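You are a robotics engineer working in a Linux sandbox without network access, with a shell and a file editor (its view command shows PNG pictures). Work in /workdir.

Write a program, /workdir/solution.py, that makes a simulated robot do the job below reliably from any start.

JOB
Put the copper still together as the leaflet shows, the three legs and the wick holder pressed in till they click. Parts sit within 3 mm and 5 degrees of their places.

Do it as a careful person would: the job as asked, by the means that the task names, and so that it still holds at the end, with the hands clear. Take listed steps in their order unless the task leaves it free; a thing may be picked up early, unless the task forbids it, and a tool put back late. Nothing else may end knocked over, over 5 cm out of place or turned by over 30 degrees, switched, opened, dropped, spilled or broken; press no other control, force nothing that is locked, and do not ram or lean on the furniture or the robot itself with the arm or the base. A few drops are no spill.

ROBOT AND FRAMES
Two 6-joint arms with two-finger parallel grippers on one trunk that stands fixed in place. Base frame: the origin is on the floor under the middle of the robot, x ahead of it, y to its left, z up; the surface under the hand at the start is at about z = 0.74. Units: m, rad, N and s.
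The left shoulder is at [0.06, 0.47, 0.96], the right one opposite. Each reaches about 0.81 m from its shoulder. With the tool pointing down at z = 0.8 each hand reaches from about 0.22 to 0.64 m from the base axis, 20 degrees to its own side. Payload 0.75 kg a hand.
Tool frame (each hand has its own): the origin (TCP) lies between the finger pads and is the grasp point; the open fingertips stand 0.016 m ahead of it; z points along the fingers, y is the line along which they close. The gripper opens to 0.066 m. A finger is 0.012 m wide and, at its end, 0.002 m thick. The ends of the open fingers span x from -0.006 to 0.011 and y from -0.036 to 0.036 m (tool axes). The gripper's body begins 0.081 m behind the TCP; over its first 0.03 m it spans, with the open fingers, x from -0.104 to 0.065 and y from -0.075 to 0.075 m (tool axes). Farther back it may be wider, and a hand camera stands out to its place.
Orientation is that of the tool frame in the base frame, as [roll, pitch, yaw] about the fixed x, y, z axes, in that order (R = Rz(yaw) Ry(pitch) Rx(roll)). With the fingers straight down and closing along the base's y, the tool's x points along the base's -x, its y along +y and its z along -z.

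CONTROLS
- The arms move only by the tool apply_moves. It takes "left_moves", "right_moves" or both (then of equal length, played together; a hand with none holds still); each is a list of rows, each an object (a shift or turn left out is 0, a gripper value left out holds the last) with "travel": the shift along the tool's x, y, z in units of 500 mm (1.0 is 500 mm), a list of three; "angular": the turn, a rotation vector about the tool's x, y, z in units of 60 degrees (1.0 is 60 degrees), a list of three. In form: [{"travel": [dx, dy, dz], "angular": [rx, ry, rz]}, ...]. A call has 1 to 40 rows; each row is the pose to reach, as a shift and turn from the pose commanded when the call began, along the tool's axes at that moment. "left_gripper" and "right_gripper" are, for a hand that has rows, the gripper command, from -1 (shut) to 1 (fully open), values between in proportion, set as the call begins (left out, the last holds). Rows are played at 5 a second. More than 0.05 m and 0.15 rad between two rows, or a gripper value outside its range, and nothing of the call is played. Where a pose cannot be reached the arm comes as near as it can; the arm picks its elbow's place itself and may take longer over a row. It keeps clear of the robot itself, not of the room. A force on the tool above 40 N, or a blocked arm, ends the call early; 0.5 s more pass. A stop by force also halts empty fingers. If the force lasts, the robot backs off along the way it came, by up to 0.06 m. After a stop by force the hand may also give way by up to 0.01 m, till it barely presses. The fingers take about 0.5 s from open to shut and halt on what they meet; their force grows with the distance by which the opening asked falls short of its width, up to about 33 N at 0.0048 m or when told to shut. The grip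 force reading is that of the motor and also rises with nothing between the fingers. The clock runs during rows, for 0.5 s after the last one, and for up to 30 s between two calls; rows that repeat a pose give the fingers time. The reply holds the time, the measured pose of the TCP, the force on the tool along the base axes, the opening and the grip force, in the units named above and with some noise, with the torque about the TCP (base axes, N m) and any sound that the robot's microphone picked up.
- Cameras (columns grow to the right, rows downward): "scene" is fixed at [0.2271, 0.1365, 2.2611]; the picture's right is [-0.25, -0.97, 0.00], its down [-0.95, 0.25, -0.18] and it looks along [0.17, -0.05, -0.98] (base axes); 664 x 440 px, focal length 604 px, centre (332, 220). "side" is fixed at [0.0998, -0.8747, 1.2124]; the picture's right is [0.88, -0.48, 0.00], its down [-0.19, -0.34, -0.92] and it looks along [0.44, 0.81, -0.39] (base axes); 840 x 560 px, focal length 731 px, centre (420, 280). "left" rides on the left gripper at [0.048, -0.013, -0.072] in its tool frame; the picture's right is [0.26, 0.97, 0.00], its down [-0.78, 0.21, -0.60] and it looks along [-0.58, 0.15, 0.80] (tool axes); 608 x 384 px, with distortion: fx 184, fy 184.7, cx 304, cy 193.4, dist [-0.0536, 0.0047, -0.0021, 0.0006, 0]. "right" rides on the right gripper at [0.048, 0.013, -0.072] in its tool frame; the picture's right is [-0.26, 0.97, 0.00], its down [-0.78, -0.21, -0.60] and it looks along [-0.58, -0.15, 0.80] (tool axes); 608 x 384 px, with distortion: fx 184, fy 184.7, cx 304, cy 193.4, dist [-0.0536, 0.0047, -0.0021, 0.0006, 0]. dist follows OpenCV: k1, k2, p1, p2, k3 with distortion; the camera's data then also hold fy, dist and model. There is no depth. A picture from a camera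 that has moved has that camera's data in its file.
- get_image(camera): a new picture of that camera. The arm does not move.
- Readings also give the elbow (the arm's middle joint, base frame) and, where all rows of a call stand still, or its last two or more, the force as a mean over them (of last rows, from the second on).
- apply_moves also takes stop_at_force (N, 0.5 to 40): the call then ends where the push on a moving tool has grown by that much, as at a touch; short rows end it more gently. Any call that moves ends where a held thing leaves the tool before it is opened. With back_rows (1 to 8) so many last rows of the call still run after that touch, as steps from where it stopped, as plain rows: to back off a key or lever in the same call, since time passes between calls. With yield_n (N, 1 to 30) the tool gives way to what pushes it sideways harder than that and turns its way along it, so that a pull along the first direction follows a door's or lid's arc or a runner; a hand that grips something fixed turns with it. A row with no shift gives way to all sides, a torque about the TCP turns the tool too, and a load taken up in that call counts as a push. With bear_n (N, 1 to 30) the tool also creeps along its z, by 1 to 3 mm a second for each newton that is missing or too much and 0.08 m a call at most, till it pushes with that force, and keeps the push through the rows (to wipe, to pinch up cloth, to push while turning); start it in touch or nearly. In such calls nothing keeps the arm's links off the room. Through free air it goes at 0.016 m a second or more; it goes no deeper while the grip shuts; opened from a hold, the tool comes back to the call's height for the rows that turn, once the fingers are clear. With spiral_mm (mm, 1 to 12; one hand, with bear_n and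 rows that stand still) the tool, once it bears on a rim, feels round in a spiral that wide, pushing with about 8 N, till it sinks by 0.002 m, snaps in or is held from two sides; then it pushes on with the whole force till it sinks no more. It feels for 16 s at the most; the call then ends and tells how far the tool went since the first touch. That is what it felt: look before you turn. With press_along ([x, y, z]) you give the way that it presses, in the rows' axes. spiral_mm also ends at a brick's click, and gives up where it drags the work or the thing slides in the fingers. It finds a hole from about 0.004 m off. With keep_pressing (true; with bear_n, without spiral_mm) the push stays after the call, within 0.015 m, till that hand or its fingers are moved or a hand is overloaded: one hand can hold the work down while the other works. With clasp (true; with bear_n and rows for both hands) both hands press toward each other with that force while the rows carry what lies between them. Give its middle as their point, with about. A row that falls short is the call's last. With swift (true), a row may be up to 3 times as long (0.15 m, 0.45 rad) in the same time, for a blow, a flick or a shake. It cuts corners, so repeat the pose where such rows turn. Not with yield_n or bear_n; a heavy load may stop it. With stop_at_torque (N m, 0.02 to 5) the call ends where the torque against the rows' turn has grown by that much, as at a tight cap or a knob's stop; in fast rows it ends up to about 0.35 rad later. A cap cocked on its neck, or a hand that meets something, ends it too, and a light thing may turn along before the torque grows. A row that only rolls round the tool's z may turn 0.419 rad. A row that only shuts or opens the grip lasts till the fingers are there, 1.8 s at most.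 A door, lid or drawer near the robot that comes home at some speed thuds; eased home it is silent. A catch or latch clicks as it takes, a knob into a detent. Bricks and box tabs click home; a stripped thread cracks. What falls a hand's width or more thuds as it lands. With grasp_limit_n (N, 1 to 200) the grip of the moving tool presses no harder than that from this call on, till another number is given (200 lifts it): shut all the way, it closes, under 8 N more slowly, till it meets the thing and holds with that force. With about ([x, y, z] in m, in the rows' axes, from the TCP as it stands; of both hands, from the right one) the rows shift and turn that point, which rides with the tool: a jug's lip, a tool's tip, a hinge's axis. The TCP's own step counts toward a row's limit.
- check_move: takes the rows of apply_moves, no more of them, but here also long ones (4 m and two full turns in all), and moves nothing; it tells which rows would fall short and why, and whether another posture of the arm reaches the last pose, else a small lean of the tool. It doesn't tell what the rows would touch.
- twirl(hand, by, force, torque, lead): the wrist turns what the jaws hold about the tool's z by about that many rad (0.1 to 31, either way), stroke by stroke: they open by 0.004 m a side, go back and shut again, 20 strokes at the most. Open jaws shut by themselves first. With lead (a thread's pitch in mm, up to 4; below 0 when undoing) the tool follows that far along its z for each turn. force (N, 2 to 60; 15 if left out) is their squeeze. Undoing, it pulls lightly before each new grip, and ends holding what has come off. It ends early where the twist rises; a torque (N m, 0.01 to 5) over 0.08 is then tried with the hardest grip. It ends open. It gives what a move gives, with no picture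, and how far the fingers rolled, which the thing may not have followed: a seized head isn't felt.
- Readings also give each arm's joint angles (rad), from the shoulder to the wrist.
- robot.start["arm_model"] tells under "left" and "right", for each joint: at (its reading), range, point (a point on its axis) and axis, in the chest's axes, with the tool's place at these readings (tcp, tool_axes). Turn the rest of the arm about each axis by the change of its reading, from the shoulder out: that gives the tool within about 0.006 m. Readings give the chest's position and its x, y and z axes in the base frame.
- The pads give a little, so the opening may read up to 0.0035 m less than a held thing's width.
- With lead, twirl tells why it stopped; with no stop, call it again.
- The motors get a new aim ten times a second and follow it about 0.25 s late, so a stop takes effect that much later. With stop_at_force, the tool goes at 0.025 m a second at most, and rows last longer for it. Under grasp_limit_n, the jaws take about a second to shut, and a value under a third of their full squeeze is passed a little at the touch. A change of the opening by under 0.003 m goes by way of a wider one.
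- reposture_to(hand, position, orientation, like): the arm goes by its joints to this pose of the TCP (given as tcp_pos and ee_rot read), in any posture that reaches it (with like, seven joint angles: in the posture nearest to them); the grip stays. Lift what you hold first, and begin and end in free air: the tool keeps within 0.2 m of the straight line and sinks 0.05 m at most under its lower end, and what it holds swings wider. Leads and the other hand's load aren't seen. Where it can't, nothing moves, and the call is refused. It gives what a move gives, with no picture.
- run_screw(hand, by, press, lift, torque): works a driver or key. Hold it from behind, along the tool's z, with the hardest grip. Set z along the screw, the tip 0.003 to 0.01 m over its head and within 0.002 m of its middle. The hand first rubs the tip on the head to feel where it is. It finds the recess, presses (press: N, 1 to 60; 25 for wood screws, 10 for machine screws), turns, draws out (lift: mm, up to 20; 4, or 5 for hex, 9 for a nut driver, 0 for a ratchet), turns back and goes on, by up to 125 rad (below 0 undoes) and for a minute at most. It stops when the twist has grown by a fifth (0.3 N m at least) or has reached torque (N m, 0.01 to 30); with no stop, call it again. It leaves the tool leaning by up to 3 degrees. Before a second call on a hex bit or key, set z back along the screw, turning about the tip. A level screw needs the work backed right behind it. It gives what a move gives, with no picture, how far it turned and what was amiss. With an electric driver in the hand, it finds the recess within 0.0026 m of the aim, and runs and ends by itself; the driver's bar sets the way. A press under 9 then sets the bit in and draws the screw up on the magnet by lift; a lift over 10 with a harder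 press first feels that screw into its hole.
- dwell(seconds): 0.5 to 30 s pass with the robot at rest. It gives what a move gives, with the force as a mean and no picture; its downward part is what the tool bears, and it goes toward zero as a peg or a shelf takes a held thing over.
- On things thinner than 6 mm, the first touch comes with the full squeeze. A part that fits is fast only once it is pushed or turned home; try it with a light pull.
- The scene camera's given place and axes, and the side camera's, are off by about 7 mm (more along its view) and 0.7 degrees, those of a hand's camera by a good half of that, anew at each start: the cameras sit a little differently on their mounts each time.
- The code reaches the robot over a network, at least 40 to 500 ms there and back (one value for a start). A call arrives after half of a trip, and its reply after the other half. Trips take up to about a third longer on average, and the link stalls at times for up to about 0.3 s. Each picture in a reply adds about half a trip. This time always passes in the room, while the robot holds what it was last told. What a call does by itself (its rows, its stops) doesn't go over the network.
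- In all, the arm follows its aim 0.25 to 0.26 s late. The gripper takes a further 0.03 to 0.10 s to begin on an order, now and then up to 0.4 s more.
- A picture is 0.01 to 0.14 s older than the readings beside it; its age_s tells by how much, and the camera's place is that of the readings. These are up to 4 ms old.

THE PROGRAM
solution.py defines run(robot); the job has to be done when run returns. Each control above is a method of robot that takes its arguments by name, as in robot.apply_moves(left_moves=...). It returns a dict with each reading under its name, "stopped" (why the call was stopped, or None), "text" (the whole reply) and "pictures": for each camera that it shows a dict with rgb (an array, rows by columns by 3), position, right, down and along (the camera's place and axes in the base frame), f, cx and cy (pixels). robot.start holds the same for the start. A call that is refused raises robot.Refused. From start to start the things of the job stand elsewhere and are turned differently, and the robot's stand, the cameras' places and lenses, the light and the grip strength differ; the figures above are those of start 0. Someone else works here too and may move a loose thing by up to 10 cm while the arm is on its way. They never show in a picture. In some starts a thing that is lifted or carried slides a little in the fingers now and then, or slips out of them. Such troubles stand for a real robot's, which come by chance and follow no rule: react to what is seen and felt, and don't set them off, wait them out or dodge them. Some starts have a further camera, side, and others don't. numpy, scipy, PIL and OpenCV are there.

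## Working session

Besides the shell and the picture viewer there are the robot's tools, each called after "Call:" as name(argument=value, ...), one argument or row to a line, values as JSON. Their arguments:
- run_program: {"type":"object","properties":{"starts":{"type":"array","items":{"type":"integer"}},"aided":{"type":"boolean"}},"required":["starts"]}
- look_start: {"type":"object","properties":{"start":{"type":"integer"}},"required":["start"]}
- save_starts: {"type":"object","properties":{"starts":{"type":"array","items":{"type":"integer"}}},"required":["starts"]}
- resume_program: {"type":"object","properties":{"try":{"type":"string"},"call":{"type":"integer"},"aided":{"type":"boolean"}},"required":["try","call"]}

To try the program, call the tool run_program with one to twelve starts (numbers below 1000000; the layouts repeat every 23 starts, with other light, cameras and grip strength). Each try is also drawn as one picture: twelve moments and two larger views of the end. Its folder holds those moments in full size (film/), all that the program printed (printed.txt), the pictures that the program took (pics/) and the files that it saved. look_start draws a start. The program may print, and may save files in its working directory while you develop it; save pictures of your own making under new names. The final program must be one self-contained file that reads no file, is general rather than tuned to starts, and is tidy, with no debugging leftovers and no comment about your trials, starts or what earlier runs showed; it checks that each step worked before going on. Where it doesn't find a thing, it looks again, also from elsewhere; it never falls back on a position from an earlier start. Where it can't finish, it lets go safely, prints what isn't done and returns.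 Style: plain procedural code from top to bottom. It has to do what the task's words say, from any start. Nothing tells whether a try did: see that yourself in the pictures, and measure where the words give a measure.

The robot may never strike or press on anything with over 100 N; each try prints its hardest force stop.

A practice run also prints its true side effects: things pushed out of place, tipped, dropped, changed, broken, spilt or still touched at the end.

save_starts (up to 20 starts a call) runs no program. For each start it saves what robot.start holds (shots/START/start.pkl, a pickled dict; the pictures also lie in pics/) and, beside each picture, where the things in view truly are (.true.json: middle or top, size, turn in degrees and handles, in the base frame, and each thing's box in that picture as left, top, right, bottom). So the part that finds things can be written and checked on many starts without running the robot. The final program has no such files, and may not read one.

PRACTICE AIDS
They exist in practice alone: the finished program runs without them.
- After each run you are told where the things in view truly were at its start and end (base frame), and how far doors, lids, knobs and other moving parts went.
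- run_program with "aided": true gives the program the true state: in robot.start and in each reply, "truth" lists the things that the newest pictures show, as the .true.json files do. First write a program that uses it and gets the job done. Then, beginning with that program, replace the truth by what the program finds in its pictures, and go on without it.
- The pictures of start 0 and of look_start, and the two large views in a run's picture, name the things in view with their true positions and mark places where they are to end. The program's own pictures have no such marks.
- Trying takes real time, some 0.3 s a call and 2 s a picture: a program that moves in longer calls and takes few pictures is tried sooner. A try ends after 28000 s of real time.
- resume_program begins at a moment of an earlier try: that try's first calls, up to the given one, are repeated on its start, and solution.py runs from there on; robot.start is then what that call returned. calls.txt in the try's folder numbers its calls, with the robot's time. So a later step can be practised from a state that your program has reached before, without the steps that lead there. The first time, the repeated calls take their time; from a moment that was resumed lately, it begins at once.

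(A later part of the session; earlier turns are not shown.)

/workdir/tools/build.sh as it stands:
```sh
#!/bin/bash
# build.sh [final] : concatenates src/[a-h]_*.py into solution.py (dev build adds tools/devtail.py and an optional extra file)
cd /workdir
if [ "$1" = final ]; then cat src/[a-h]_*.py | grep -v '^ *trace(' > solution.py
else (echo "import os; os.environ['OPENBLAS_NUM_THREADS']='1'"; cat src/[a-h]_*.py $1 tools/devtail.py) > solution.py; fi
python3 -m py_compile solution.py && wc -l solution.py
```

```bash
cd /workdir; cat src/h_job.py
```

```text
# ---------------------------------------------------------------- taking a part

def pick(robot, name, plan):
    """Takes a part as planned, from where it rests or from the other hand, and lifts it."""
    hand, G, width = plan['hand'], plan['grip'], plan['width']
    giver = PARENT[name] in HANDS and PARENT[name]

    def above(rise):
        T = squared(world(name)) @ G
        T[:3, 3] = apply(world(name), apply(G, PINCH)) - T[:3, :3] @ PINCH + rise * way_out(T)
        return T

    def miss():
        return twist_of(frame(-PINCH) @ inv(world(hand)) @ above(0) @ frame(PINCH))

    over, down = reach(hand, above(0.05)), reach(hand, above(0))
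    opening = opening_at(hand, down, name, width)
    grip(robot, hand, opening)
    if not giver:
        go(robot, other(hand), HOME[other(hand)])
    if not (go(robot, hand, over) if giver else travel(robot, hand, over, down)) or name not in POSE:
        return False
    if PARENT[name] == 'base':
        hand_over(name, None)
    doubt(name, 1, 1.5)
    match = look(robot, [hand], [name], 3).get(name, 0)
    trace('pick', name, match, miss() * 1000)
    if match < 0.3:
        MISSES[name] = 2
        return False
    down = reach(hand, above(0))
    if not allowed(down, 0.012) or clearance(heights([name]), hand, down[None], hand_skin(opening))[0] < -0.001:
        return False
    glide(robot, hand, above(0.024))
    for attempt in range(4):
        match = look(robot, [hand], [name]).get(name, 0)
        if name not in POSE:
            return False
        trace('pick', name, match, miss() * 1000)
        if attempt == 3 or np.all(np.abs(miss()[:3]) < [1.3 * MM, 1.3 * MM, 1.6 * MM]):
            break
        glide(robot, hand, above(0))
    in_hand = frame(PINCH) @ screw(miss() * [1, 0, 1, 0, 1, 0]) @ frame(-PINCH) @ inv(G)
    reply = grip(robot, hand, 0)
    trace('shut', OPENING[hand] * 1000, reply[hand + '_grip_force'])
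    if abs(OPENING[hand] - width + 0.0012) > 0.004:
        GRIPS[name][2][GRIPS[name][1] == width] += 3  # other places to pinch it now come first
        grip(robot, hand, opening)
        withdraw(robot, hand)
        if name in POSE:
            doubt(name, 2, 4)
        return False
    enter(name, in_hand, 1, 2, hand)
    CLICKED.discard(name)
    if giver:
        grip(robot, giver, openings(OPENING[giver])[0])
        withdraw(robot, giver)
        go(robot, giver, HOME[giver])
    else:
        withdraw(robot, hand)
    if held(hand):
        match = look(robot, [hand], [name], 3).get(name, 0)
        trace('lifted', OPENING[hand] * 1000, match, twist_of(frame(-PINCH) @ POSE[name] @ inv(in_hand) @ frame(PINCH)) * 1000)
    return held(hand) == name


# ---------------------------------------------------------------- putting it down

def watch(robot, name, feet, postures):
    """Brings the free hand where it sees a part's feet from the side while the other works there in some postures."""
    hand, point = PARENT[name], feet.mean(0)
    free = other(hand)
    q, eyes, merit = lookouts(free, point, (0.13, 0.16, 0.2, 0.25, 0.32), (45, 58, 70), heights((), hand, [JOINTS[hand], *postures]))
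    if len(q):
        bodies = [(SOLIDS[thing], world(thing)) for thing in things() if thing not in (name, STEPS[name][0])]
        bodies += arm_bodies(hand, {hand: postures[0]}, OPENING[hand]).values()
        own = world(hand + ' eye', {hand: postures[0]})[:3, 3]
        merit += 5 * visible(bodies, np.resize(feet, (6, 3)) + 0.012 * np.array([Z, 2 * Z, X + Z, Z - X, Y + Z, Z - Y]), eyes)
        merit += 2 * np.sin(angle(eyes - point, own - point)) - 14 * np.linalg.norm(eyes - feet[:, None], axis=2).max(0)
    return any(go(robot, free, q[k]) for k in np.argsort(-merit)[:3])


def offset(name, goal, up=0):
    """How far a part's feet, or points up from them, are beside and above their places at a goal, and how far it leans."""
    goal = nearest_turn(name, goal)
    gap = apply(world(name), FEET[name] + up) - apply(goal, FEET[name] + up)
    return np.linalg.norm(gap[:, :2], axis=1).max(), gap[:, 2].max(), angle(world(name)[:3, 2], goal[:3, 2])


def nearest_turn(name, goal):
    """The goal, turned about its axis as the part is, as far as that makes no difference."""
    if name in ROUND:
        return frame(goal[:3, 3], swing(world(name)[:3, 2], goal[:3, 2]) @ world(name)[:3, :3])
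    return max(goal @ likenesses(name), key=lambda T: T[:3, 0] @ world(name)[:3, 0])


def bring(robot, hand, name, goal, height, **options):
    """Takes the held part to that height above a goal."""
    if not held(hand):
        return dict(stopped='nothing held', text='')
    return glide(robot, hand, frame(Z * height) @ nearest_turn(name, goal) @ inv(POSE[name]), **options)


def lower(robot, hand, name, goal):
    """Lowers the held part in steps until it is down at the goal or two steps in a row fall short."""
    stalls = 0
    while held(hand) and name not in CLICKED and stalls < 2 and (height := offset(name, goal)[1]) > 0.0005:
        step = min(height + 0.002, 0.011 if 0.015 < height < STEPS[name][2] * MM - 0.003 else 0.007)
        reply = bring(robot, hand, name, goal, height - step, step=0.004, touching=True)
        trace('down', name in POSE and twist_of(inv(nearest_turn(name, goal)) @ world(name)) * 1000, (AIM[hand] - JOINTS[hand]) * 1000, reply.get(hand + '_wrist_force'))
        stalls = stalls + 1 if held(hand) and height - offset(name, goal)[1] < 0.3 * step else 0


def carry(robot, hand, name, goal, depth):
    """Takes the held part to hover over a goal, with the free hand watching if it is to go in somewhere.
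    Gives the cameras to look with, or nothing if it failed."""
    turns = likenesses(name)
    if name in ROUND and goal[2, 2] < 0.99:
        turns = about(2, np.arange(72) * 5 * DEG)
    T = goal @ turns @ inv(POSE[name])
    merit = grip_merits(hand, T, OPENING[hand], heights(), depth + 0.022)
    if not np.isfinite(merit.max()):
        trace('no room to place')
        return []
    rises = depth + 0.022, depth + 0.004, 0, 0.055
    postures = reach(hand, np.array([frame(Z * rise) @ T[merit.argmax()] for rise in rises]))
    postures = postures[allowed(postures)]
    if not travel(robot, hand, *postures) or not held(hand):
        return []
    return [hand] + [other(hand)] * (depth > 0 and watch(robot, name, apply(goal, FEET[name]) + Z * depth, postures[1:]))


def let_go(robot, hand, name, parent):
    """Eases off, opens the fingers and draws back. A clicked part keeps a light push, so that it isn't pulled loose."""
    if held(hand) and name in CLICKED:
        push(robot, hand, JOINTS[hand], world(name)[:3, 3], 1)
    else:
        follow(robot, hand, [JOINTS[hand]], touching=True)
    if held(hand):
        hand_over(name, parent)
        doubt(name, 1, 2)
    grip(robot, hand, opening_at(hand, JOINTS[hand], name, OPENING[hand] + 0.0012))
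    withdraw(robot, hand, 0.045)
    if name in CLICKED:
        fasten(name)


def fasten(name):
    """Takes a clicked leg to be right in its hole. A clicked wick holder becomes one body with the burner, which is
    then checked anew."""
    if name in LEGS:
        enter(name, STEPS[name][1], 0.5, 1, 'base')
        return
    for table in (SOLIDS, SKIN, MIDDLE, SIZE, GRIPS):
        table['burner'] = table['burner with wick']
    TEMPLATES.clear()
    forget(name)
    DONE.add(name)
    DONE.discard('burner')


def put_by(robot, hand, name, pose):
    """Sets the held part down on a free spot."""
    if carry(robot, hand, name, pose, 0):
        doubt(name, 1, 3)
        for height in (0.012, 0.007, 0.005):
            look(robot, [hand], [name], 3)
            bring(robot, hand, name, pose, height)
        lower(robot, hand, name, frame(-Z * 0.002) @ pose)
        let_go(robot, hand, name, None)
        if name in POSE and look(robot, [hand], [name], 4).get(name, 0) < 0.36:
            MISSES[name] = 2


def gauge(robot, cameras, name, tries=1):
    """Looks at a part and its seat. Gives its offset from there, endless if either is lost."""
    support = STEPS[name][0]
    if name in POSE:
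        doubt(name, 0.4, 1)
        doubt('base', (0.3, 0.3, 0), (0, 0, 0.1))
        if support != 'base':
            doubt(support, (0.3, 0.3, 0), 0.2)
        match = look(robot, cameras, dict.fromkeys(['base', support, name]), tries)
        trace('check', *[round(match.get(n, -1), 2) for n in (name, support, 'base')], twist_of(inv(nearest_turn(name, seat(name))) @ world(name)) * 1000)
    lost = name not in POSE or any(MISSES.get(thing, 0) > 1 for thing in ('base', support, name))
    return (np.inf,) * 3 if lost else offset(name, seat(name))


def press(robot, hand, name, cameras):
    """Pushes a part that isn't down yet. One that is to click is pushed ever harder, and kept upright over its seat.
    Gives its offset from there."""
    beside, height, lean = gauge(robot, cameras, name)
    for force in (6, 10, 14, 18) if name in CLICKING else (5,) if height > 0.0015 else ():
        entered = name in CLICKING and height < (STEPS[name][2] - 1) * MM
        if beside < (0.005 if entered else 0.002) and name not in CLICKED:
            part = frame(Z * height) @ nearest_turn(name, seat(name)) if entered else world(name)
            reply = push(robot, hand, reach(hand, part @ inv(POSE[name])), part[:3, 3], force)
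            trace('push', force, reply[hand + '_wrist_force'], (AIM[hand] - JOINTS[hand]) * 1000)
            beside, height, lean = gauge(robot, cameras, name)
    return beside, height, lean


def fit_in(robot, hand, name):
    """Puts the held part on its seat and lets go; it stays in the hand if it won't go in."""
    depth = STEPS[name][2] * MM
    cameras = carry(robot, hand, name, seat(name), depth)
    if not cameras:
        return
    doubt(name, 1, 3)
    beside, height, _ = gauge(robot, cameras, name, 4)
    for attempt in range(6):
        for near in np.array([1.1, 1.2, 1.5, 1.8]) * MM:
            if beside == np.inf or beside < near and height < depth + 0.013 or height < depth - 0.003:
                break
            bring(robot, hand, name, seat(name), max(depth + 0.005, height - 0.012))
            beside, height, _ = gauge(robot, cameras, name)
        if beside == np.inf:
            break
        lower(robot, hand, name, frame(Z * CLICKING.get(name, 0) + level(attempt * 2.4) * MM * (attempt > 1)) @ seat(name))
        beside, height, _ = press(robot, hand, name, cameras)
        # A click may go unheard. A leg is then drawn out and pressed in anew, but the wick holder would lift the burner.
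        if name in CLICKING and height < 0.0015 and (attempt > 1 or name not in LEGS):
            CLICKED.add(name)
        if name in CLICKED or name not in CLICKING and height < (0.0015 if attempt < 2 else 0.003 if attempt < 4 else depth - 0.004):
            let_go(robot, hand, name, 'base')
            name = 'burner' if name in DONE else name
            beside, height, lean = gauge(robot, cameras, name, 4)
            trace('PLACED', name, beside * 1000, height * 1000, lean / DEG, name in POSE and twist_of(inv(world('base')) @ world(name))[:3] * 1000, name in POSE and twist_of(inv(world(STEPS[name][0])) @ world(name))[:3] * 1000)
            return
        if beside < np.inf:
            bring(robot, hand, name, seat(name), height + 0.002 if height < depth - 0.005 and name not in LEGS else depth + 0.004)
            beside, height, _ = gauge(robot, cameras, name)
    if held(hand):
        withdraw(robot, hand, max(0.01, depth + 0.02 - offset(name, seat(name))[1]))


# ---------------------------------------------------------------- the job

def seated(name):
    """Whether a part sits as the leaflet shows, and has clicked if it is to."""
    if name not in POSE or PARENT[name] in HANDS or MISSES.get(name, 0) > 1 or name in CLICKING and name not in CLICKED:
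        return False
    beside, height, lean = offset(name, seat(name), MIDDLE[name] * (name in ROUND))
    return beside < 0.0035 and height < 0.003 and lean < 5 * DEG


def set_down(robot, hand, steady=True):
    """Puts by whatever a hand still holds."""
    name = held(hand)
    for pose in resting_poses(name, heights(), steady=steady) if name else ():
        if held(hand):
            put_by(robot, hand, name, pose)


def advance(robot, name):
    """One move toward seating a part: clearing the way, putting it by or holding it out for a better grip, or seating it."""
    plan = plan_carry(name)
    if plan is None and PARENT[name] in HANDS:
        fit_in(robot, PARENT[name], name)
    elif plan is None:
        for blocker in in_the_way(name):
            if plan is None and (plan := plan_carry(blocker, [centre(name), seat(name)[:3, 3]])):
                name = blocker
    if plan and pick(robot, name, plan):
        if plan['halfway'] is None:
            fit_in(robot, plan['hand'], name)
        elif not plan.get('held_out'):
            put_by(robot, plan['hand'], name, plan['halfway'])
        elif carry(robot, plan['hand'], name, frame(-0.022 * Z) @ plan['halfway'], 0):
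            return
    for hand in HANDS:
        set_down(robot, hand)
    if plan and name not in POSE:
        withdraw(robot, plan['hand'])
        grip(robot, plan['hand'], 0.066)
    review(robot)


def inspect(robot):
    """Looks the whole still over from several sides."""
    for name in DONE:
        doubt(name, 0.7, 1)
    for hand, top, middle in (('left', 'onion head', 'burner'), ('right', 'coil', 'bottle')):
        for name in (middle, top):
            if name in POSE and look_at(robot, hand, centre(name), (0.2, 0.25, 0.3), (50, 60, 70)):
                look(robot, [hand], tries=3)
        travel(robot, hand, HOME[hand])
    review(robot)
    for name in STEPS:
        trace('FINAL', name, name in DONE and name in POSE and np.array(offset(name, seat(name))) * [1000, 1000, 57.3], MISSES.get(name), USUAL.get(name))


def assemble(robot):
    """Works through the steps in their order, with a limited number of moves for each."""
    moves = dict.fromkeys(STEPS, 0)
    while 'base' in POSE and (name := next((name for name in STEPS if name not in DONE), None)) and moves[name] < 10:
        moves[name] += 1
        if seated(name):
            hand_over(name, 'base')
            DONE.add(name)
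            if len(DONE) == len(STEPS):
                inspect(robot)
        elif name in POSE:
            trace('STEP', name)
            advance(robot, name)
        elif not find(robot, name):
            moves[name] += 5


def run(robot):
    begin(robot)
    survey(robot)
    assemble(robot)
    finish(robot)


def finish(robot):
    """Leaves the hands empty and clear, and tells what isn't done."""
    for hand in HANDS:
        set_down(robot, hand, steady=False)
        travel(robot, hand, HOME[hand])
    if left := [name for name in STEPS if name not in DONE]:
        print('Not in place:', ', '.join(left))
```

```bash
cd /workdir; cat src/g_move.py
```

```text
# ---------------------------------------------------------------- moving the arms
# Friction leaves each joint behind its AIM by some slack, on the side it came from, so the aims lead by as much.

BAND, EASE = np.array([2.2, 3.5, 5.3, 3, 3.7, 3.3]) * 1e-3, np.array([1, 0.7, 2.5, 2, 3, 3]) * 1e-3
SAG = np.array([0, 10, 2, 0, 4, 0]) * 1e-3
MOUNT = {'left': frame((0.0483, -0.0128, -0.0727), rot((-0.5437, -0.4187, 1.2642))),
         'right': frame((0.0482, 0.0129, -0.0724), rot((-0.4481, -0.5824, 1.7593)))}
STIFFNESS = np.array([150, 240, 240, 25, 90, 10])
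AIM, BIAS, READ, CLICKED = {}, {}, {}, set()


def slack(q):
    """How far friction holds each joint back; the shoulder's grows with the arm's reach."""
    out = np.linalg.norm(apply(links(q)[1], Z * FOREARM)[..., :2], axis=-1, keepdims=True)
    return BAND + 0.034 * out * np.eye(6)[1]


def listen(reply):
    """Notes that a held part has clicked in, or has come out of its click again."""
    sounds = reply.get('text', '').partition('heard:')[2]
    for name in set(map(held, HANDS)) & set(CLICKING):
        if sounds.rfind('snap') > sounds.rfind('pop'):
            CLICKED.add(name)
        elif 'pop' in sounds:
            CLICKED.discard(name)
    return reply


def note(reply):
    """Takes in the readings of a reply."""
    listen(reply)
    for hand in HANDS:
        roll, pitch, yaw = reply[hand + '_ee_rot']
        READ[hand] = frame(reply[hand + '_tcp_pos']) @ about(2, yaw) @ about(1, pitch) @ about(0, roll)
        q = joints_for(inv(SHOULDER[hand]) @ READ[hand] @ screw(BIAS[hand]))
        if np.isnan(q).any():
            q = np.delete(reply[hand + '_joint angles'], 2) * ([-1, 1, 1, -1, 1, -1] if hand == 'left' else 1)
        if np.abs(q - JOINTS.get(hand, q)).max() > 0.005:
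            loosen(hand, np.abs(q - JOINTS[hand]).max())
        JOINTS[hand], OPENING[hand] = q, reply[hand + '_opening']
        if held(hand) and OPENING[hand] < 0.0025:
            forget(held(hand))
    return reply


def send(robot, hand, aims, **options):
    """Plays rows through some joint aims, with more rows between those that are far apart."""
    aims = np.vstack([AIM[hand], aims])
    while stride(hand, aims).max() > 0.042:
        step, u = spread(np.ceil(stride(hand, aims) / 0.04 + 1e-6).astype(int))
        aims = np.vstack([aims[0], aims[step] + (u + 0.5 / np.bincount(step)[step])[:, None] * np.diff(aims, axis=0)[step]])
    for k in range(1, len(aims), 40):
        rows = [dict(travel=(D[:3, 3] / 0.5).tolist(), angular=(rotvec(D[:3, :3]) / (60 * DEG)).tolist())
                for D in inv(links(AIM[hand] - SAG)[2]) @ links(aims[k:k + 40] - SAG)[2]]
        try:
            reply = note(robot.apply_moves(**{hand + '_moves': rows}, **options))
        except robot.Refused:
            return dict(stopped='refused')
        AIM[hand] = aims[k + len(rows) - 1]
        if reply['stopped']:
            AIM[hand] = JOINTS[hand] + SAG
            break
    return reply


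def follow(robot, hand, postures, touching=False, **options):
    """Takes an arm through some postures, first taking up the slack of the joints that turn back."""
    postures = np.vstack([JOINTS[hand], postures])
    if not np.isfinite(postures).all():
        return dict(stopped='out of reach', text='')
    trend = [np.zeros(6)]
    for change in np.diff(postures, axis=0):
        trend.append(np.clip(trend[-1] + change / EASE, -2.5, 2.5))
    lead = slack(postures) * np.tanh(trend[2:] + trend[-1:] * 2)
    aims = postures + lead
    reply = send(robot, hand, [*aims[int(np.abs(aims[0] - AIM[hand]).max() < 0.009):], aims[-1]], **options)
    if not touching:
        # Part of any miss is chance and passes, so after a short move only part of it is laid to the aim.
        AIM[hand] = AIM[hand] + min(1, 0.4 + 3 * np.ptp(postures, axis=0).max()) * (JOINTS[hand] + lead[-1] - AIM[hand])
    return reply


def glide(robot, hand, T, step=0.008, **options):
    """Takes the tool along a straight line."""
    start = world(hand)
    count = int(max(np.linalg.norm((T - start)[:3, 3]), 0.15 * np.linalg.norm(rotvec(inv(start)[:3, :3] @ T[:3, :3]))) / step) + 1
    return follow(robot, hand, reach(hand, np.array([blend(start, T, (k + 1) / count) for k in range(count)])), **options)


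def go(robot, hand, goal):
    """Takes an arm to a posture round whatever is in the way."""
    if np.abs(goal - JOINTS[hand]).max() < 0.02:
        return True
    way = find_way(hand, goal)
    return way is not None and not follow(robot, hand, way)['stopped']


def travel(robot, hand, goal, *then):
    """Like go, but the other arm is sent home if it bars the way or the postures that are to follow."""
    postures, points = np.array([goal, *then]), hand_skin(0.066, held(hand))
    if not np.isfinite(postures).all():
        return False
    maps = heights(things(), other(hand), [JOINTS[other(hand)]])
    alone = clearance(heights(things()), hand, postures, points)
    if np.any(clearance(maps, hand, postures, points) < np.minimum(alone, 0.017) - 0.001) or find_way(hand, goal) is None:
        go(robot, other(hand), HOME[other(hand)])
    return go(robot, hand, goal)


def grip(robot, hand, opening):
    """Sets the fingers while the arm holds still, and waits until they have opened that far or have shut and stand still."""
    for _ in range(5):
        before = OPENING[hand]
        reply = send(robot, hand, [AIM[hand]] * 2, **{hand + '_gripper': float(opening / 0.033 - 1)})
        if abs(OPENING[hand] - opening) < 0.002 or opening == 0 and abs(OPENING[hand] - before) < 0.001:
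            break
    return reply


def push(robot, hand, posture, point, force):
    """Leads the joints beyond a posture by as much as makes the tool push straight down on a point with that force."""
    posture = posture if allowed(posture, 0.02) else JOINTS[hand]
    aim = posture + joint_twists(posture).T @ np.r_[-Z, cross(point - SHOULDER[hand][:3, 3], -Z)] * force / STIFFNESS
    aim += slack(posture) * np.tanh((aim - JOINTS[hand]) / EASE)
    return send(robot, hand, [(AIM[hand] + aim) / 2, aim, aim, aim])


def withdraw(robot, hand, rise=0.05):
    """Lifts what a hand holds, or lifts it clear of what is between its open fingers, as far as the arm reaches."""
    way = way_up(held(hand)) if held(hand) else way_out(world(hand))
    for share in (1, 0.7, 0.4):
        T = frame(share * rise * way) @ world(hand)
        if allowed(reach(hand, T)):
            return glide(robot, hand, T)
    return follow(robot, hand, [raised(hand, JOINTS[hand], rise)])


# ---------------------------------------------------------------- looking

ASIDE = {hand: HOME[hand] * [-1.2, 1, 1, 1, 1, 1] for hand in HANDS}
TOUR = ((0.45, 0.2), (0.6, 0.16), (0.68, 0.38), (0.52, 0.42), (0.34, 0.42), (0.34, 0.14), (0.46, 0.02))
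MISSES, USUAL, DONE = {}, {}, set()


def snap(robot, camera):
    """A new view. A hand's picture also gives that hand's pose more finely than the readings do."""
    picture = listen(robot.get_image(camera=camera))['pictures'][camera]
    if camera in HANDS:
        T = camera_pose(picture) @ inv(MOUNT[camera])
        BIAS[camera] = 0.5 * (BIAS[camera] + twist_of(inv(READ[camera]) @ T))
        q = joints_for(inv(SHOULDER[camera]) @ T)
        JOINTS[camera] = q if np.isfinite(q).all() else JOINTS[camera]
    elif camera + ' eye' not in POSE:
        enter(camera + ' eye', camera_pose(picture), (5, 5, 8), 0.6)
    return make_view(camera, picture)


def seek(views, name):
    """Lets a thing be farther off, in the ways that it can move, and searches for it. Gives its entries among the errors."""
    if PARENT[name] in HANDS:
        doubt(name, (5, 1, 5), (2, 8, 2), inv(POSE[name]) @ frame(PINCH))
    else:
        doubt(name, *(((2, 2, 0), 1) if name in DONE else (4, 8) if name in PARTS else ((6, 6, 0), (0, 0, 3))))
    names = [part for part in things() if rides_with(part, name)]
    trials = [best_fit(views, names, 10, (18, 10, 5, 3))]
    for slide in (-12, -8, -4, 4, 8) if name in PARTS and name not in DONE else ():
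        x = np.zeros(len(COV))
        x[SLOT[name]][:3] = slide * MM * world(name)[2, :3]
        trials.append(fit(views, names, (7, 4, 3), x))
    return max(trials, key=lambda result: result['score'])['x'][SLOT[name]]


def look(robot, cameras, keen=(), tries=1):
    """Takes pictures and brings the model into line with them. The things in keen get a wider search if they don't fit.
    Gives the share of each thing's edges that was found."""
    views, names = [snap(robot, camera) for camera in cameras], [name for name in things() if name != 'leaflet']
    result = best_fit(views, names, tries, (6, 3) if tries == 1 else (9, 5, 3))
    for name in keen:
        if result['match'].get(name, 1) < max(0.35, 0.85 * USUAL.get(name, 0.5)) and result['count'][name] > 25:
            kept, x = COV.copy(), result['x'].copy()
            x[SLOT[name]] = seek(views, name)
            wider = fit(views, names, (4, 3), x)
            trace('wider', name, result['match'][name], wider['match'].get(name), wider['score'] - result['score'])
            if wider['match'].get(name, 0) > max(0.43, result['match'][name] + 0.05) and wider['score'] > result['score']:
                result = wider
            else:
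                COV[:] = kept
    for name, match in accept(result)['match'].items():
        if result['count'][name] > 50 and match < 0.24:
            MISSES[name] = MISSES.get(name, 0) + 1
        elif result['count'][name] > 50 and match > 0.36:
            MISSES[name], USUAL[name] = 0, max(match, 0.9 * USUAL.get(name, 0))
    return result['match']


def look_at(robot, hand, point, fars=(0.15, 0.2, 0.27), downs=(20, 35, 50), unlike=()):
    """Brings a hand's camera where it sees a point well, from another side than some given eyes.
    A part that is missing may stand anywhere, so the hand keeps above its height."""
    tallest = max([2 * MIDDLE[name][2] for name in PARTS if name not in POSE], default=0)
    q, eyes, merit = lookouts(hand, point, fars, downs, np.maximum(heights(), np.float32(TABLE + tallest)))
    if len(q):
        near = [name for name in things() if name in PARTS and np.linalg.norm(centre(name) - point) < 0.02]
        bodies = [(SOLIDS[name], world(name)) for name in things() if name not in near and PARENT[name] != hand]
        merit += 4 * visible(bodies, point + 0.012 * np.array([Z, X, -X, Y, -Y]), eyes) - 6 * np.linalg.norm(eyes - point, axis=1)
        for eye in unlike:
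            merit += 2.5 * np.minimum(angle(eyes - point, eye - point), 0.7)
    return any(travel(robot, hand, q[k]) for k in np.argsort(-merit)[:3])


def nearer(point):
    return HANDS[int(point[1] < 0)]


def views_of(robot, hand, points, fars, downs, gauged=True):
    """A hand's view of each of some points, each from another side than the one before."""
    eyes = []
    for point in points:
        if look_at(robot, hand, point, fars, downs, eyes):
            view = snap(robot, hand)
            if gauged:
                accept(best_fit([view], things(), 3, (10, 6, 3)))
            eyes = [world(hand + ' eye')[:3, 3]]
            yield view


def tour(hand):
    return [np.array([x, y if hand == 'left' else -y, TABLE + 0.03]) for x, y in TOUR]


def examine(robot, name, T, earlier):
    """Looks from near at a place where a part may be, and takes it into the model if it is there.
    Faint evidence counts together with that of some earlier views. Gives the best trial."""
    point = apply(T, MIDDLE[name])
    views = list(views_of(robot, nearer(point), [point] * 3, SIZE[name] + np.array([0.125, 0.155, 0.19]), (15, 30, 42)))
    near = BENCH[np.linalg.norm(BENCH - point[:2], axis=1) < 0.1]
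    trial = recognise(name, views, [unroll(view) for view in views], near, [T], True, 15)[0]
    if name not in POSE and trial[0] > 0:
        trial = recognise(name, earlier + views, [], near[:0], [trial[2]], enough=18)[0]
    return trial


def overviews(robot, views):
    """Ever more views of the bench: those at hand, then one from above, then each hand's of its half."""
    if views:
        yield views
    for hand in HANDS:
        travel(robot, hand, ASIDE[hand])
    views = [snap(robot, 'scene')]
    yield views
    for hand in HANDS:
        views = views + list(views_of(robot, hand, tour(hand), (0.26, 0.32), (5, 18, 32)))
        travel(robot, hand, ASIDE[hand])
        yield views


def find(robot, name, views=()):
    """Looks for a thing anew all over the bench, and for a part from near wherever it seems to be."""
    riders, tried, trials = {part: POSE[part] for part in things() if PARENT[part] == name}, [], []
    for lost in (*riders, name):
        forget(lost)
    MISSES[name] = 0
    for views in overviews(robot, views):
        sheets = [unroll(view) for view in views]
        if name not in PARTS:
            recognise(name, views, sheets, BENCH, enough=10 if len(views) == 1 else 30)
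        for evidence, _, T in ranked(search(name, views, sheets, BENCH, True)) if name in PARTS else ():
            if name not in POSE and evidence > 0 and sum(np.linalg.norm(T[:3, 3] - P) < 0.04 for P in tried) < 1 + (evidence > 10):
                tried += [T[:3, 3]] * (1 + (len(views) > 1))
                trace('examine', name, evidence, T[:3, 3] * 1000, len(views))
                trials.append(examine(robot, name, T, views))
        if name in POSE:
            break
    if name in PARTS and name not in POSE:
        evidence, _, T = ranked(search_askew(name, views, sheets))[0]
        trace('askew', name, evidence, T[:3, 3] * 1000)
        trials += [examine(robot, name, T, views)] if evidence > 5 else []
        if name not in POSE and STEPS[name][0] in DONE | {'base'} and 'base' in POSE:
            examine(robot, name, seat(name), [])
        evidence, match, T = ranked(trials)[0]
        if name not in POSE and evidence > 6 and match > 0.33:
            enter(name, T, 2, 3)
    for part, T in riders.items() if name in POSE else ():
        enter(part, T, 1, 1, name)
    return name in POSE


def confirm(robot, name):
    """Looks from two sides, if need be, whether a thing is where the model has it."""
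    point, eyes = centre(name), []
    fars, downs = ((0.15, 0.2, 0.27), (20, 35, 50, 65)) if name in PARTS else ((0.26, 0.32), (5, 18, 32))
    for _ in range(2):
        if look_at(robot, nearer(point), point, fars, downs, eyes):
            eyes.append(world(nearer(point) + ' eye')[:3, 3])
            if look(robot, [nearer(point)], [name]).get(name, 0) > 0.33:
                return True
    return False


def review(robot):
    """Takes a closer look at the things whose edges were missed, and looks for those that are gone."""
    for name in things():
        if name in POSE and MISSES.get(name, 0) > (name in PARTS):
            trace('review', name, MISSES[name])
            place = POSE[name], 1, 1, PARENT[name]
            if not confirm(robot, name) and find(robot, name):
                DONE.discard(name)
            elif name not in POSE and (name in DONE or name in FURNITURE):
                enter(name, *place)  # it is nowhere else, so it is taken to be hidden
            MISSES[name] = 0


def begin(robot):
    """Sets up the model with what is known of any such robot, and swings the arms out of the view from above."""
    for hand in HANDS:
        enter(hand + ' root', SHOULDER[hand], (5, 2, 1.5), (0.3, 0.6, 0.1))
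        enter(hand + ' joints', np.zeros(6), (12, 8, 8), (1.8, 1.5, 2.2), hand + ' root')
        enter(hand + ' flange', EYE, 1, 0.4, hand + ' joints')
        enter(hand, EYE, 0.4, 0.09, hand + ' flange')
        enter(hand + ' eye', MOUNT[hand], (3, 3, 4.5), 0.3, hand)
        BIAS[hand] = np.zeros(6)
    note(robot.start)
    for hand in HANDS:
        AIM[hand] = JOINTS[hand]
        follow(robot, hand, [raised(hand, JOINTS[hand], 0.05), np.r_[JOINTS[hand][:1], HOME[hand][1:]], ASIDE[hand]], **{hand + '_gripper': 1})


def sketch(view):
    """Takes the large things into the model anew from a view from above."""
    for name in ('base', *FURNITURE):
        forget(name)
    sheets = [unroll(view)]
    for name in ('base', *FURNITURE):
        evidence, _, T = ranked(search(name, [view], sheets, BENCH))[0]
        if evidence > 4:
            enter(name, T, (20, 20, 0.2), (0.05, 0.05, 3))
    accept(fit([view], things(), (4, 3)))


def gauge_camera(hand, views):
    """Learns from a hand's views of its fingers, the trays and the base how its arm and camera are off.
    Each view alone makes a guess, and the guess that suits all of them best is taken."""
    floors = [name for name in FLOORS if name in POSE]
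    accept(best_fit(views[:2], [hand + ' finger', hand + ' thumb'], 8, (14, 8, 5, 3)))
    guesses = [best_fit([view], floors, 6, (24, 14, 8))['x'] for view in views]
    result = max((fit(views, floors, (14, 8, 5, 3), x) for x in guesses), key=lambda result: result['score'])
    trace('gauge', hand, result['score'], {k: round(v, 2) for k, v in result['match'].items()})
    accept(result)


def sort_out(views):
    """Makes sense of the views from a tour of the bench, the last of which is from above."""
    sketch(views[-1])
    for hand in HANDS:
        if own := [view for view in views if view['eye'] == hand + ' eye']:
            gauge_camera(hand, own)
    if 'leaflet' in POSE:
        doubt('leaflet', (12, 12, 0), (0, 0, 3))
        accept(best_fit(views, ['leaflet'], 4, (14, 8, 5, 3)))
    sheets = [unroll(view) for view in views]
    for name in FLOORS:
        guesses = [world(name) @ at(x, y) for x, y in ((0, 0), (9, 0), (-9, 0), (0, 9), (0, -9)) if name in POSE]
        recognise(name, views, sheets, BENCH, guesses)
    for name in sorted(PARTS, key=lambda part: (part not in HOLDERS, -SIZE[part])):
        recognise(name, views, sheets, BENCH, [world(tray) @ T for tray, T in HOLDERS.get(name, ()) if tray in POSE])


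def survey(robot):
    """Looks over the bench from above and with each hand, and finds the things on it."""
    sketch(snap(robot, 'scene'))
    views = []
    for hand in HANDS:
        views += views_of(robot, hand, tour(hand), (0.3, 0.34), (5, 18, 32), gauged=False)
        travel(robot, hand, ASIDE[hand])
    views.append(snap(robot, 'scene'))
    sort_out(views)
    for name in ('base', *PARTS):
        if name not in POSE:
            find(robot, name, views)
```

```bash
cd /workdir; cat tools/devtail.py; tools/build.sh
```

```text
# ---- DEV
import ctypes, pickle, time, os, sys, traceback
_c = ctypes.CDLL(None); _c.mallopt(-3, 1 << 25); _c.mallopt(-1, 1 << 26)
cv2.setNumThreads(1)
np.set_printoptions(precision=1, suppress=True, linewidth=200)
DEV = dict(n=0, pic=0, t0=time.time(), clock=0, truth=None)
def trace(*a):
    with open('trace.txt', 'a') as f: print(f"[{DEV['n']} p{DEV['pic']} {DEV['clock']:.0f}s]", *[round(x, 2) if isinstance(x, float) else x for x in a], file=f)
def dump(*item):
    with open('log.pkl', 'ab') as f: pickle.dump(item, f)
def state():
    return dict(POSE=dict(POSE), PARENT=dict(PARENT), SLOT=dict(SLOT), COV=COV[:6 * len(SLOT), :6 * len(SLOT)].copy(), JOINTS=dict(JOINTS), OPENING=dict(OPENING), AIM=dict(AIM), MISSES=dict(MISSES), BIAS=dict(BIAS), USUAL=dict(USUAL), READ=dict(READ), CLICKED=set(CLICKED), DONE=set(DONE))
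class Spy:
    def __init__(s, r): s.r = r; s.start = r.start; s.Refused = r.Refused
    def __getattr__(s, k):
        def f(**a):
            g = getattr(s.r, k)(**a); DEV['n'] += 1; DEV['clock'] = g.get('clock', DEV['clock']); DEV['truth'] = g.get('truth') or DEV['truth']
            if k == 'get_image' and 'heard' in g['text']: trace('REPLY pic', [l for l in g['text'].split('\n') if 'heard' in l])
            if k != 'get_image':
                dump('call', DEV['n'], k, a, {x: y for x, y in g.items() if x != 'pictures'})
                extra = [l for l in g['text'].split('\n') if not l.startswith(('left_', 'right_', 'clock', 'chest', 'left joints', 'right joints', 'stops so far'))]
                if extra or g['stopped']: trace('REPLY', extra)
            return g
        return f
_snap, _accept, _follow, _run, _advance = snap, accept, follow, run, advance
def advance(robot, name):
    dump('step', DEV['n'], name, state(), DEV['pic'], DEV['clock']); return _advance(robot, name)
def resumed(robot):
    if robot.start.get('clock', 0) < 1: return False
    st, n = pickle.load(open('/workdir/resume.pkl', 'rb')); DEV['n'] = n
    for k, v in st.items():
        if k == 'COV': COV[:len(v), :len(v)] = v
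        else: globals()[k].update(v)
    if 'wick holder' in DONE and 'wick holder' not in POSE:
        for table in (SOLIDS, SKIN, MIDDLE, SIZE, GRIPS): table['burner'] = table['burner with wick']
    note(robot.start); return True
def snap(robot, camera):
    v = _snap(robot, camera); DEV['pic'] += 1; v['id'] = DEV['pic']
    cv2.imwrite(f"v{v['id']:03d}.png", v['rgb'][..., ::-1], [cv2.IMWRITE_PNG_COMPRESSION, 1])
    dump('view', DEV['n'], {k: x for k, x in v.items() if k != 'rgb'}, state(), DEV['truth']); return v
def accept(result, *a, **k):
    r = _accept(result, *a, **k); dump('fit', DEV['n'], DEV['pic'], dict(POSE), dict(PARENT), r['match'], r['count']); return r
def follow(robot, hand, postures, *a, **k):
    q0, a0 = JOINTS[hand], AIM[hand] - JOINTS[hand]; r = _follow(robot, hand, postures, *a, **k)
    dump('follow', DEV['n'], hand, q0, a0, np.array(postures), JOINTS[hand], a, k); return r
def run(robot):
    try: (assemble(Spy(robot)), finish(Spy(robot))) if resumed(robot) else _run(Spy(robot))
    except BaseException: print(traceback.format_exc()[-900:])
    dump('end', DEV['n'], state())
    import resource; print(f"calls {DEV['n']} pics {DEV['pic']} cpu {time.process_time():.0f} wall {time.time() - DEV['t0']:.0f} mem {resource.getrusage(0).ru_maxrss >> 10}")
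2233 solution.py
```

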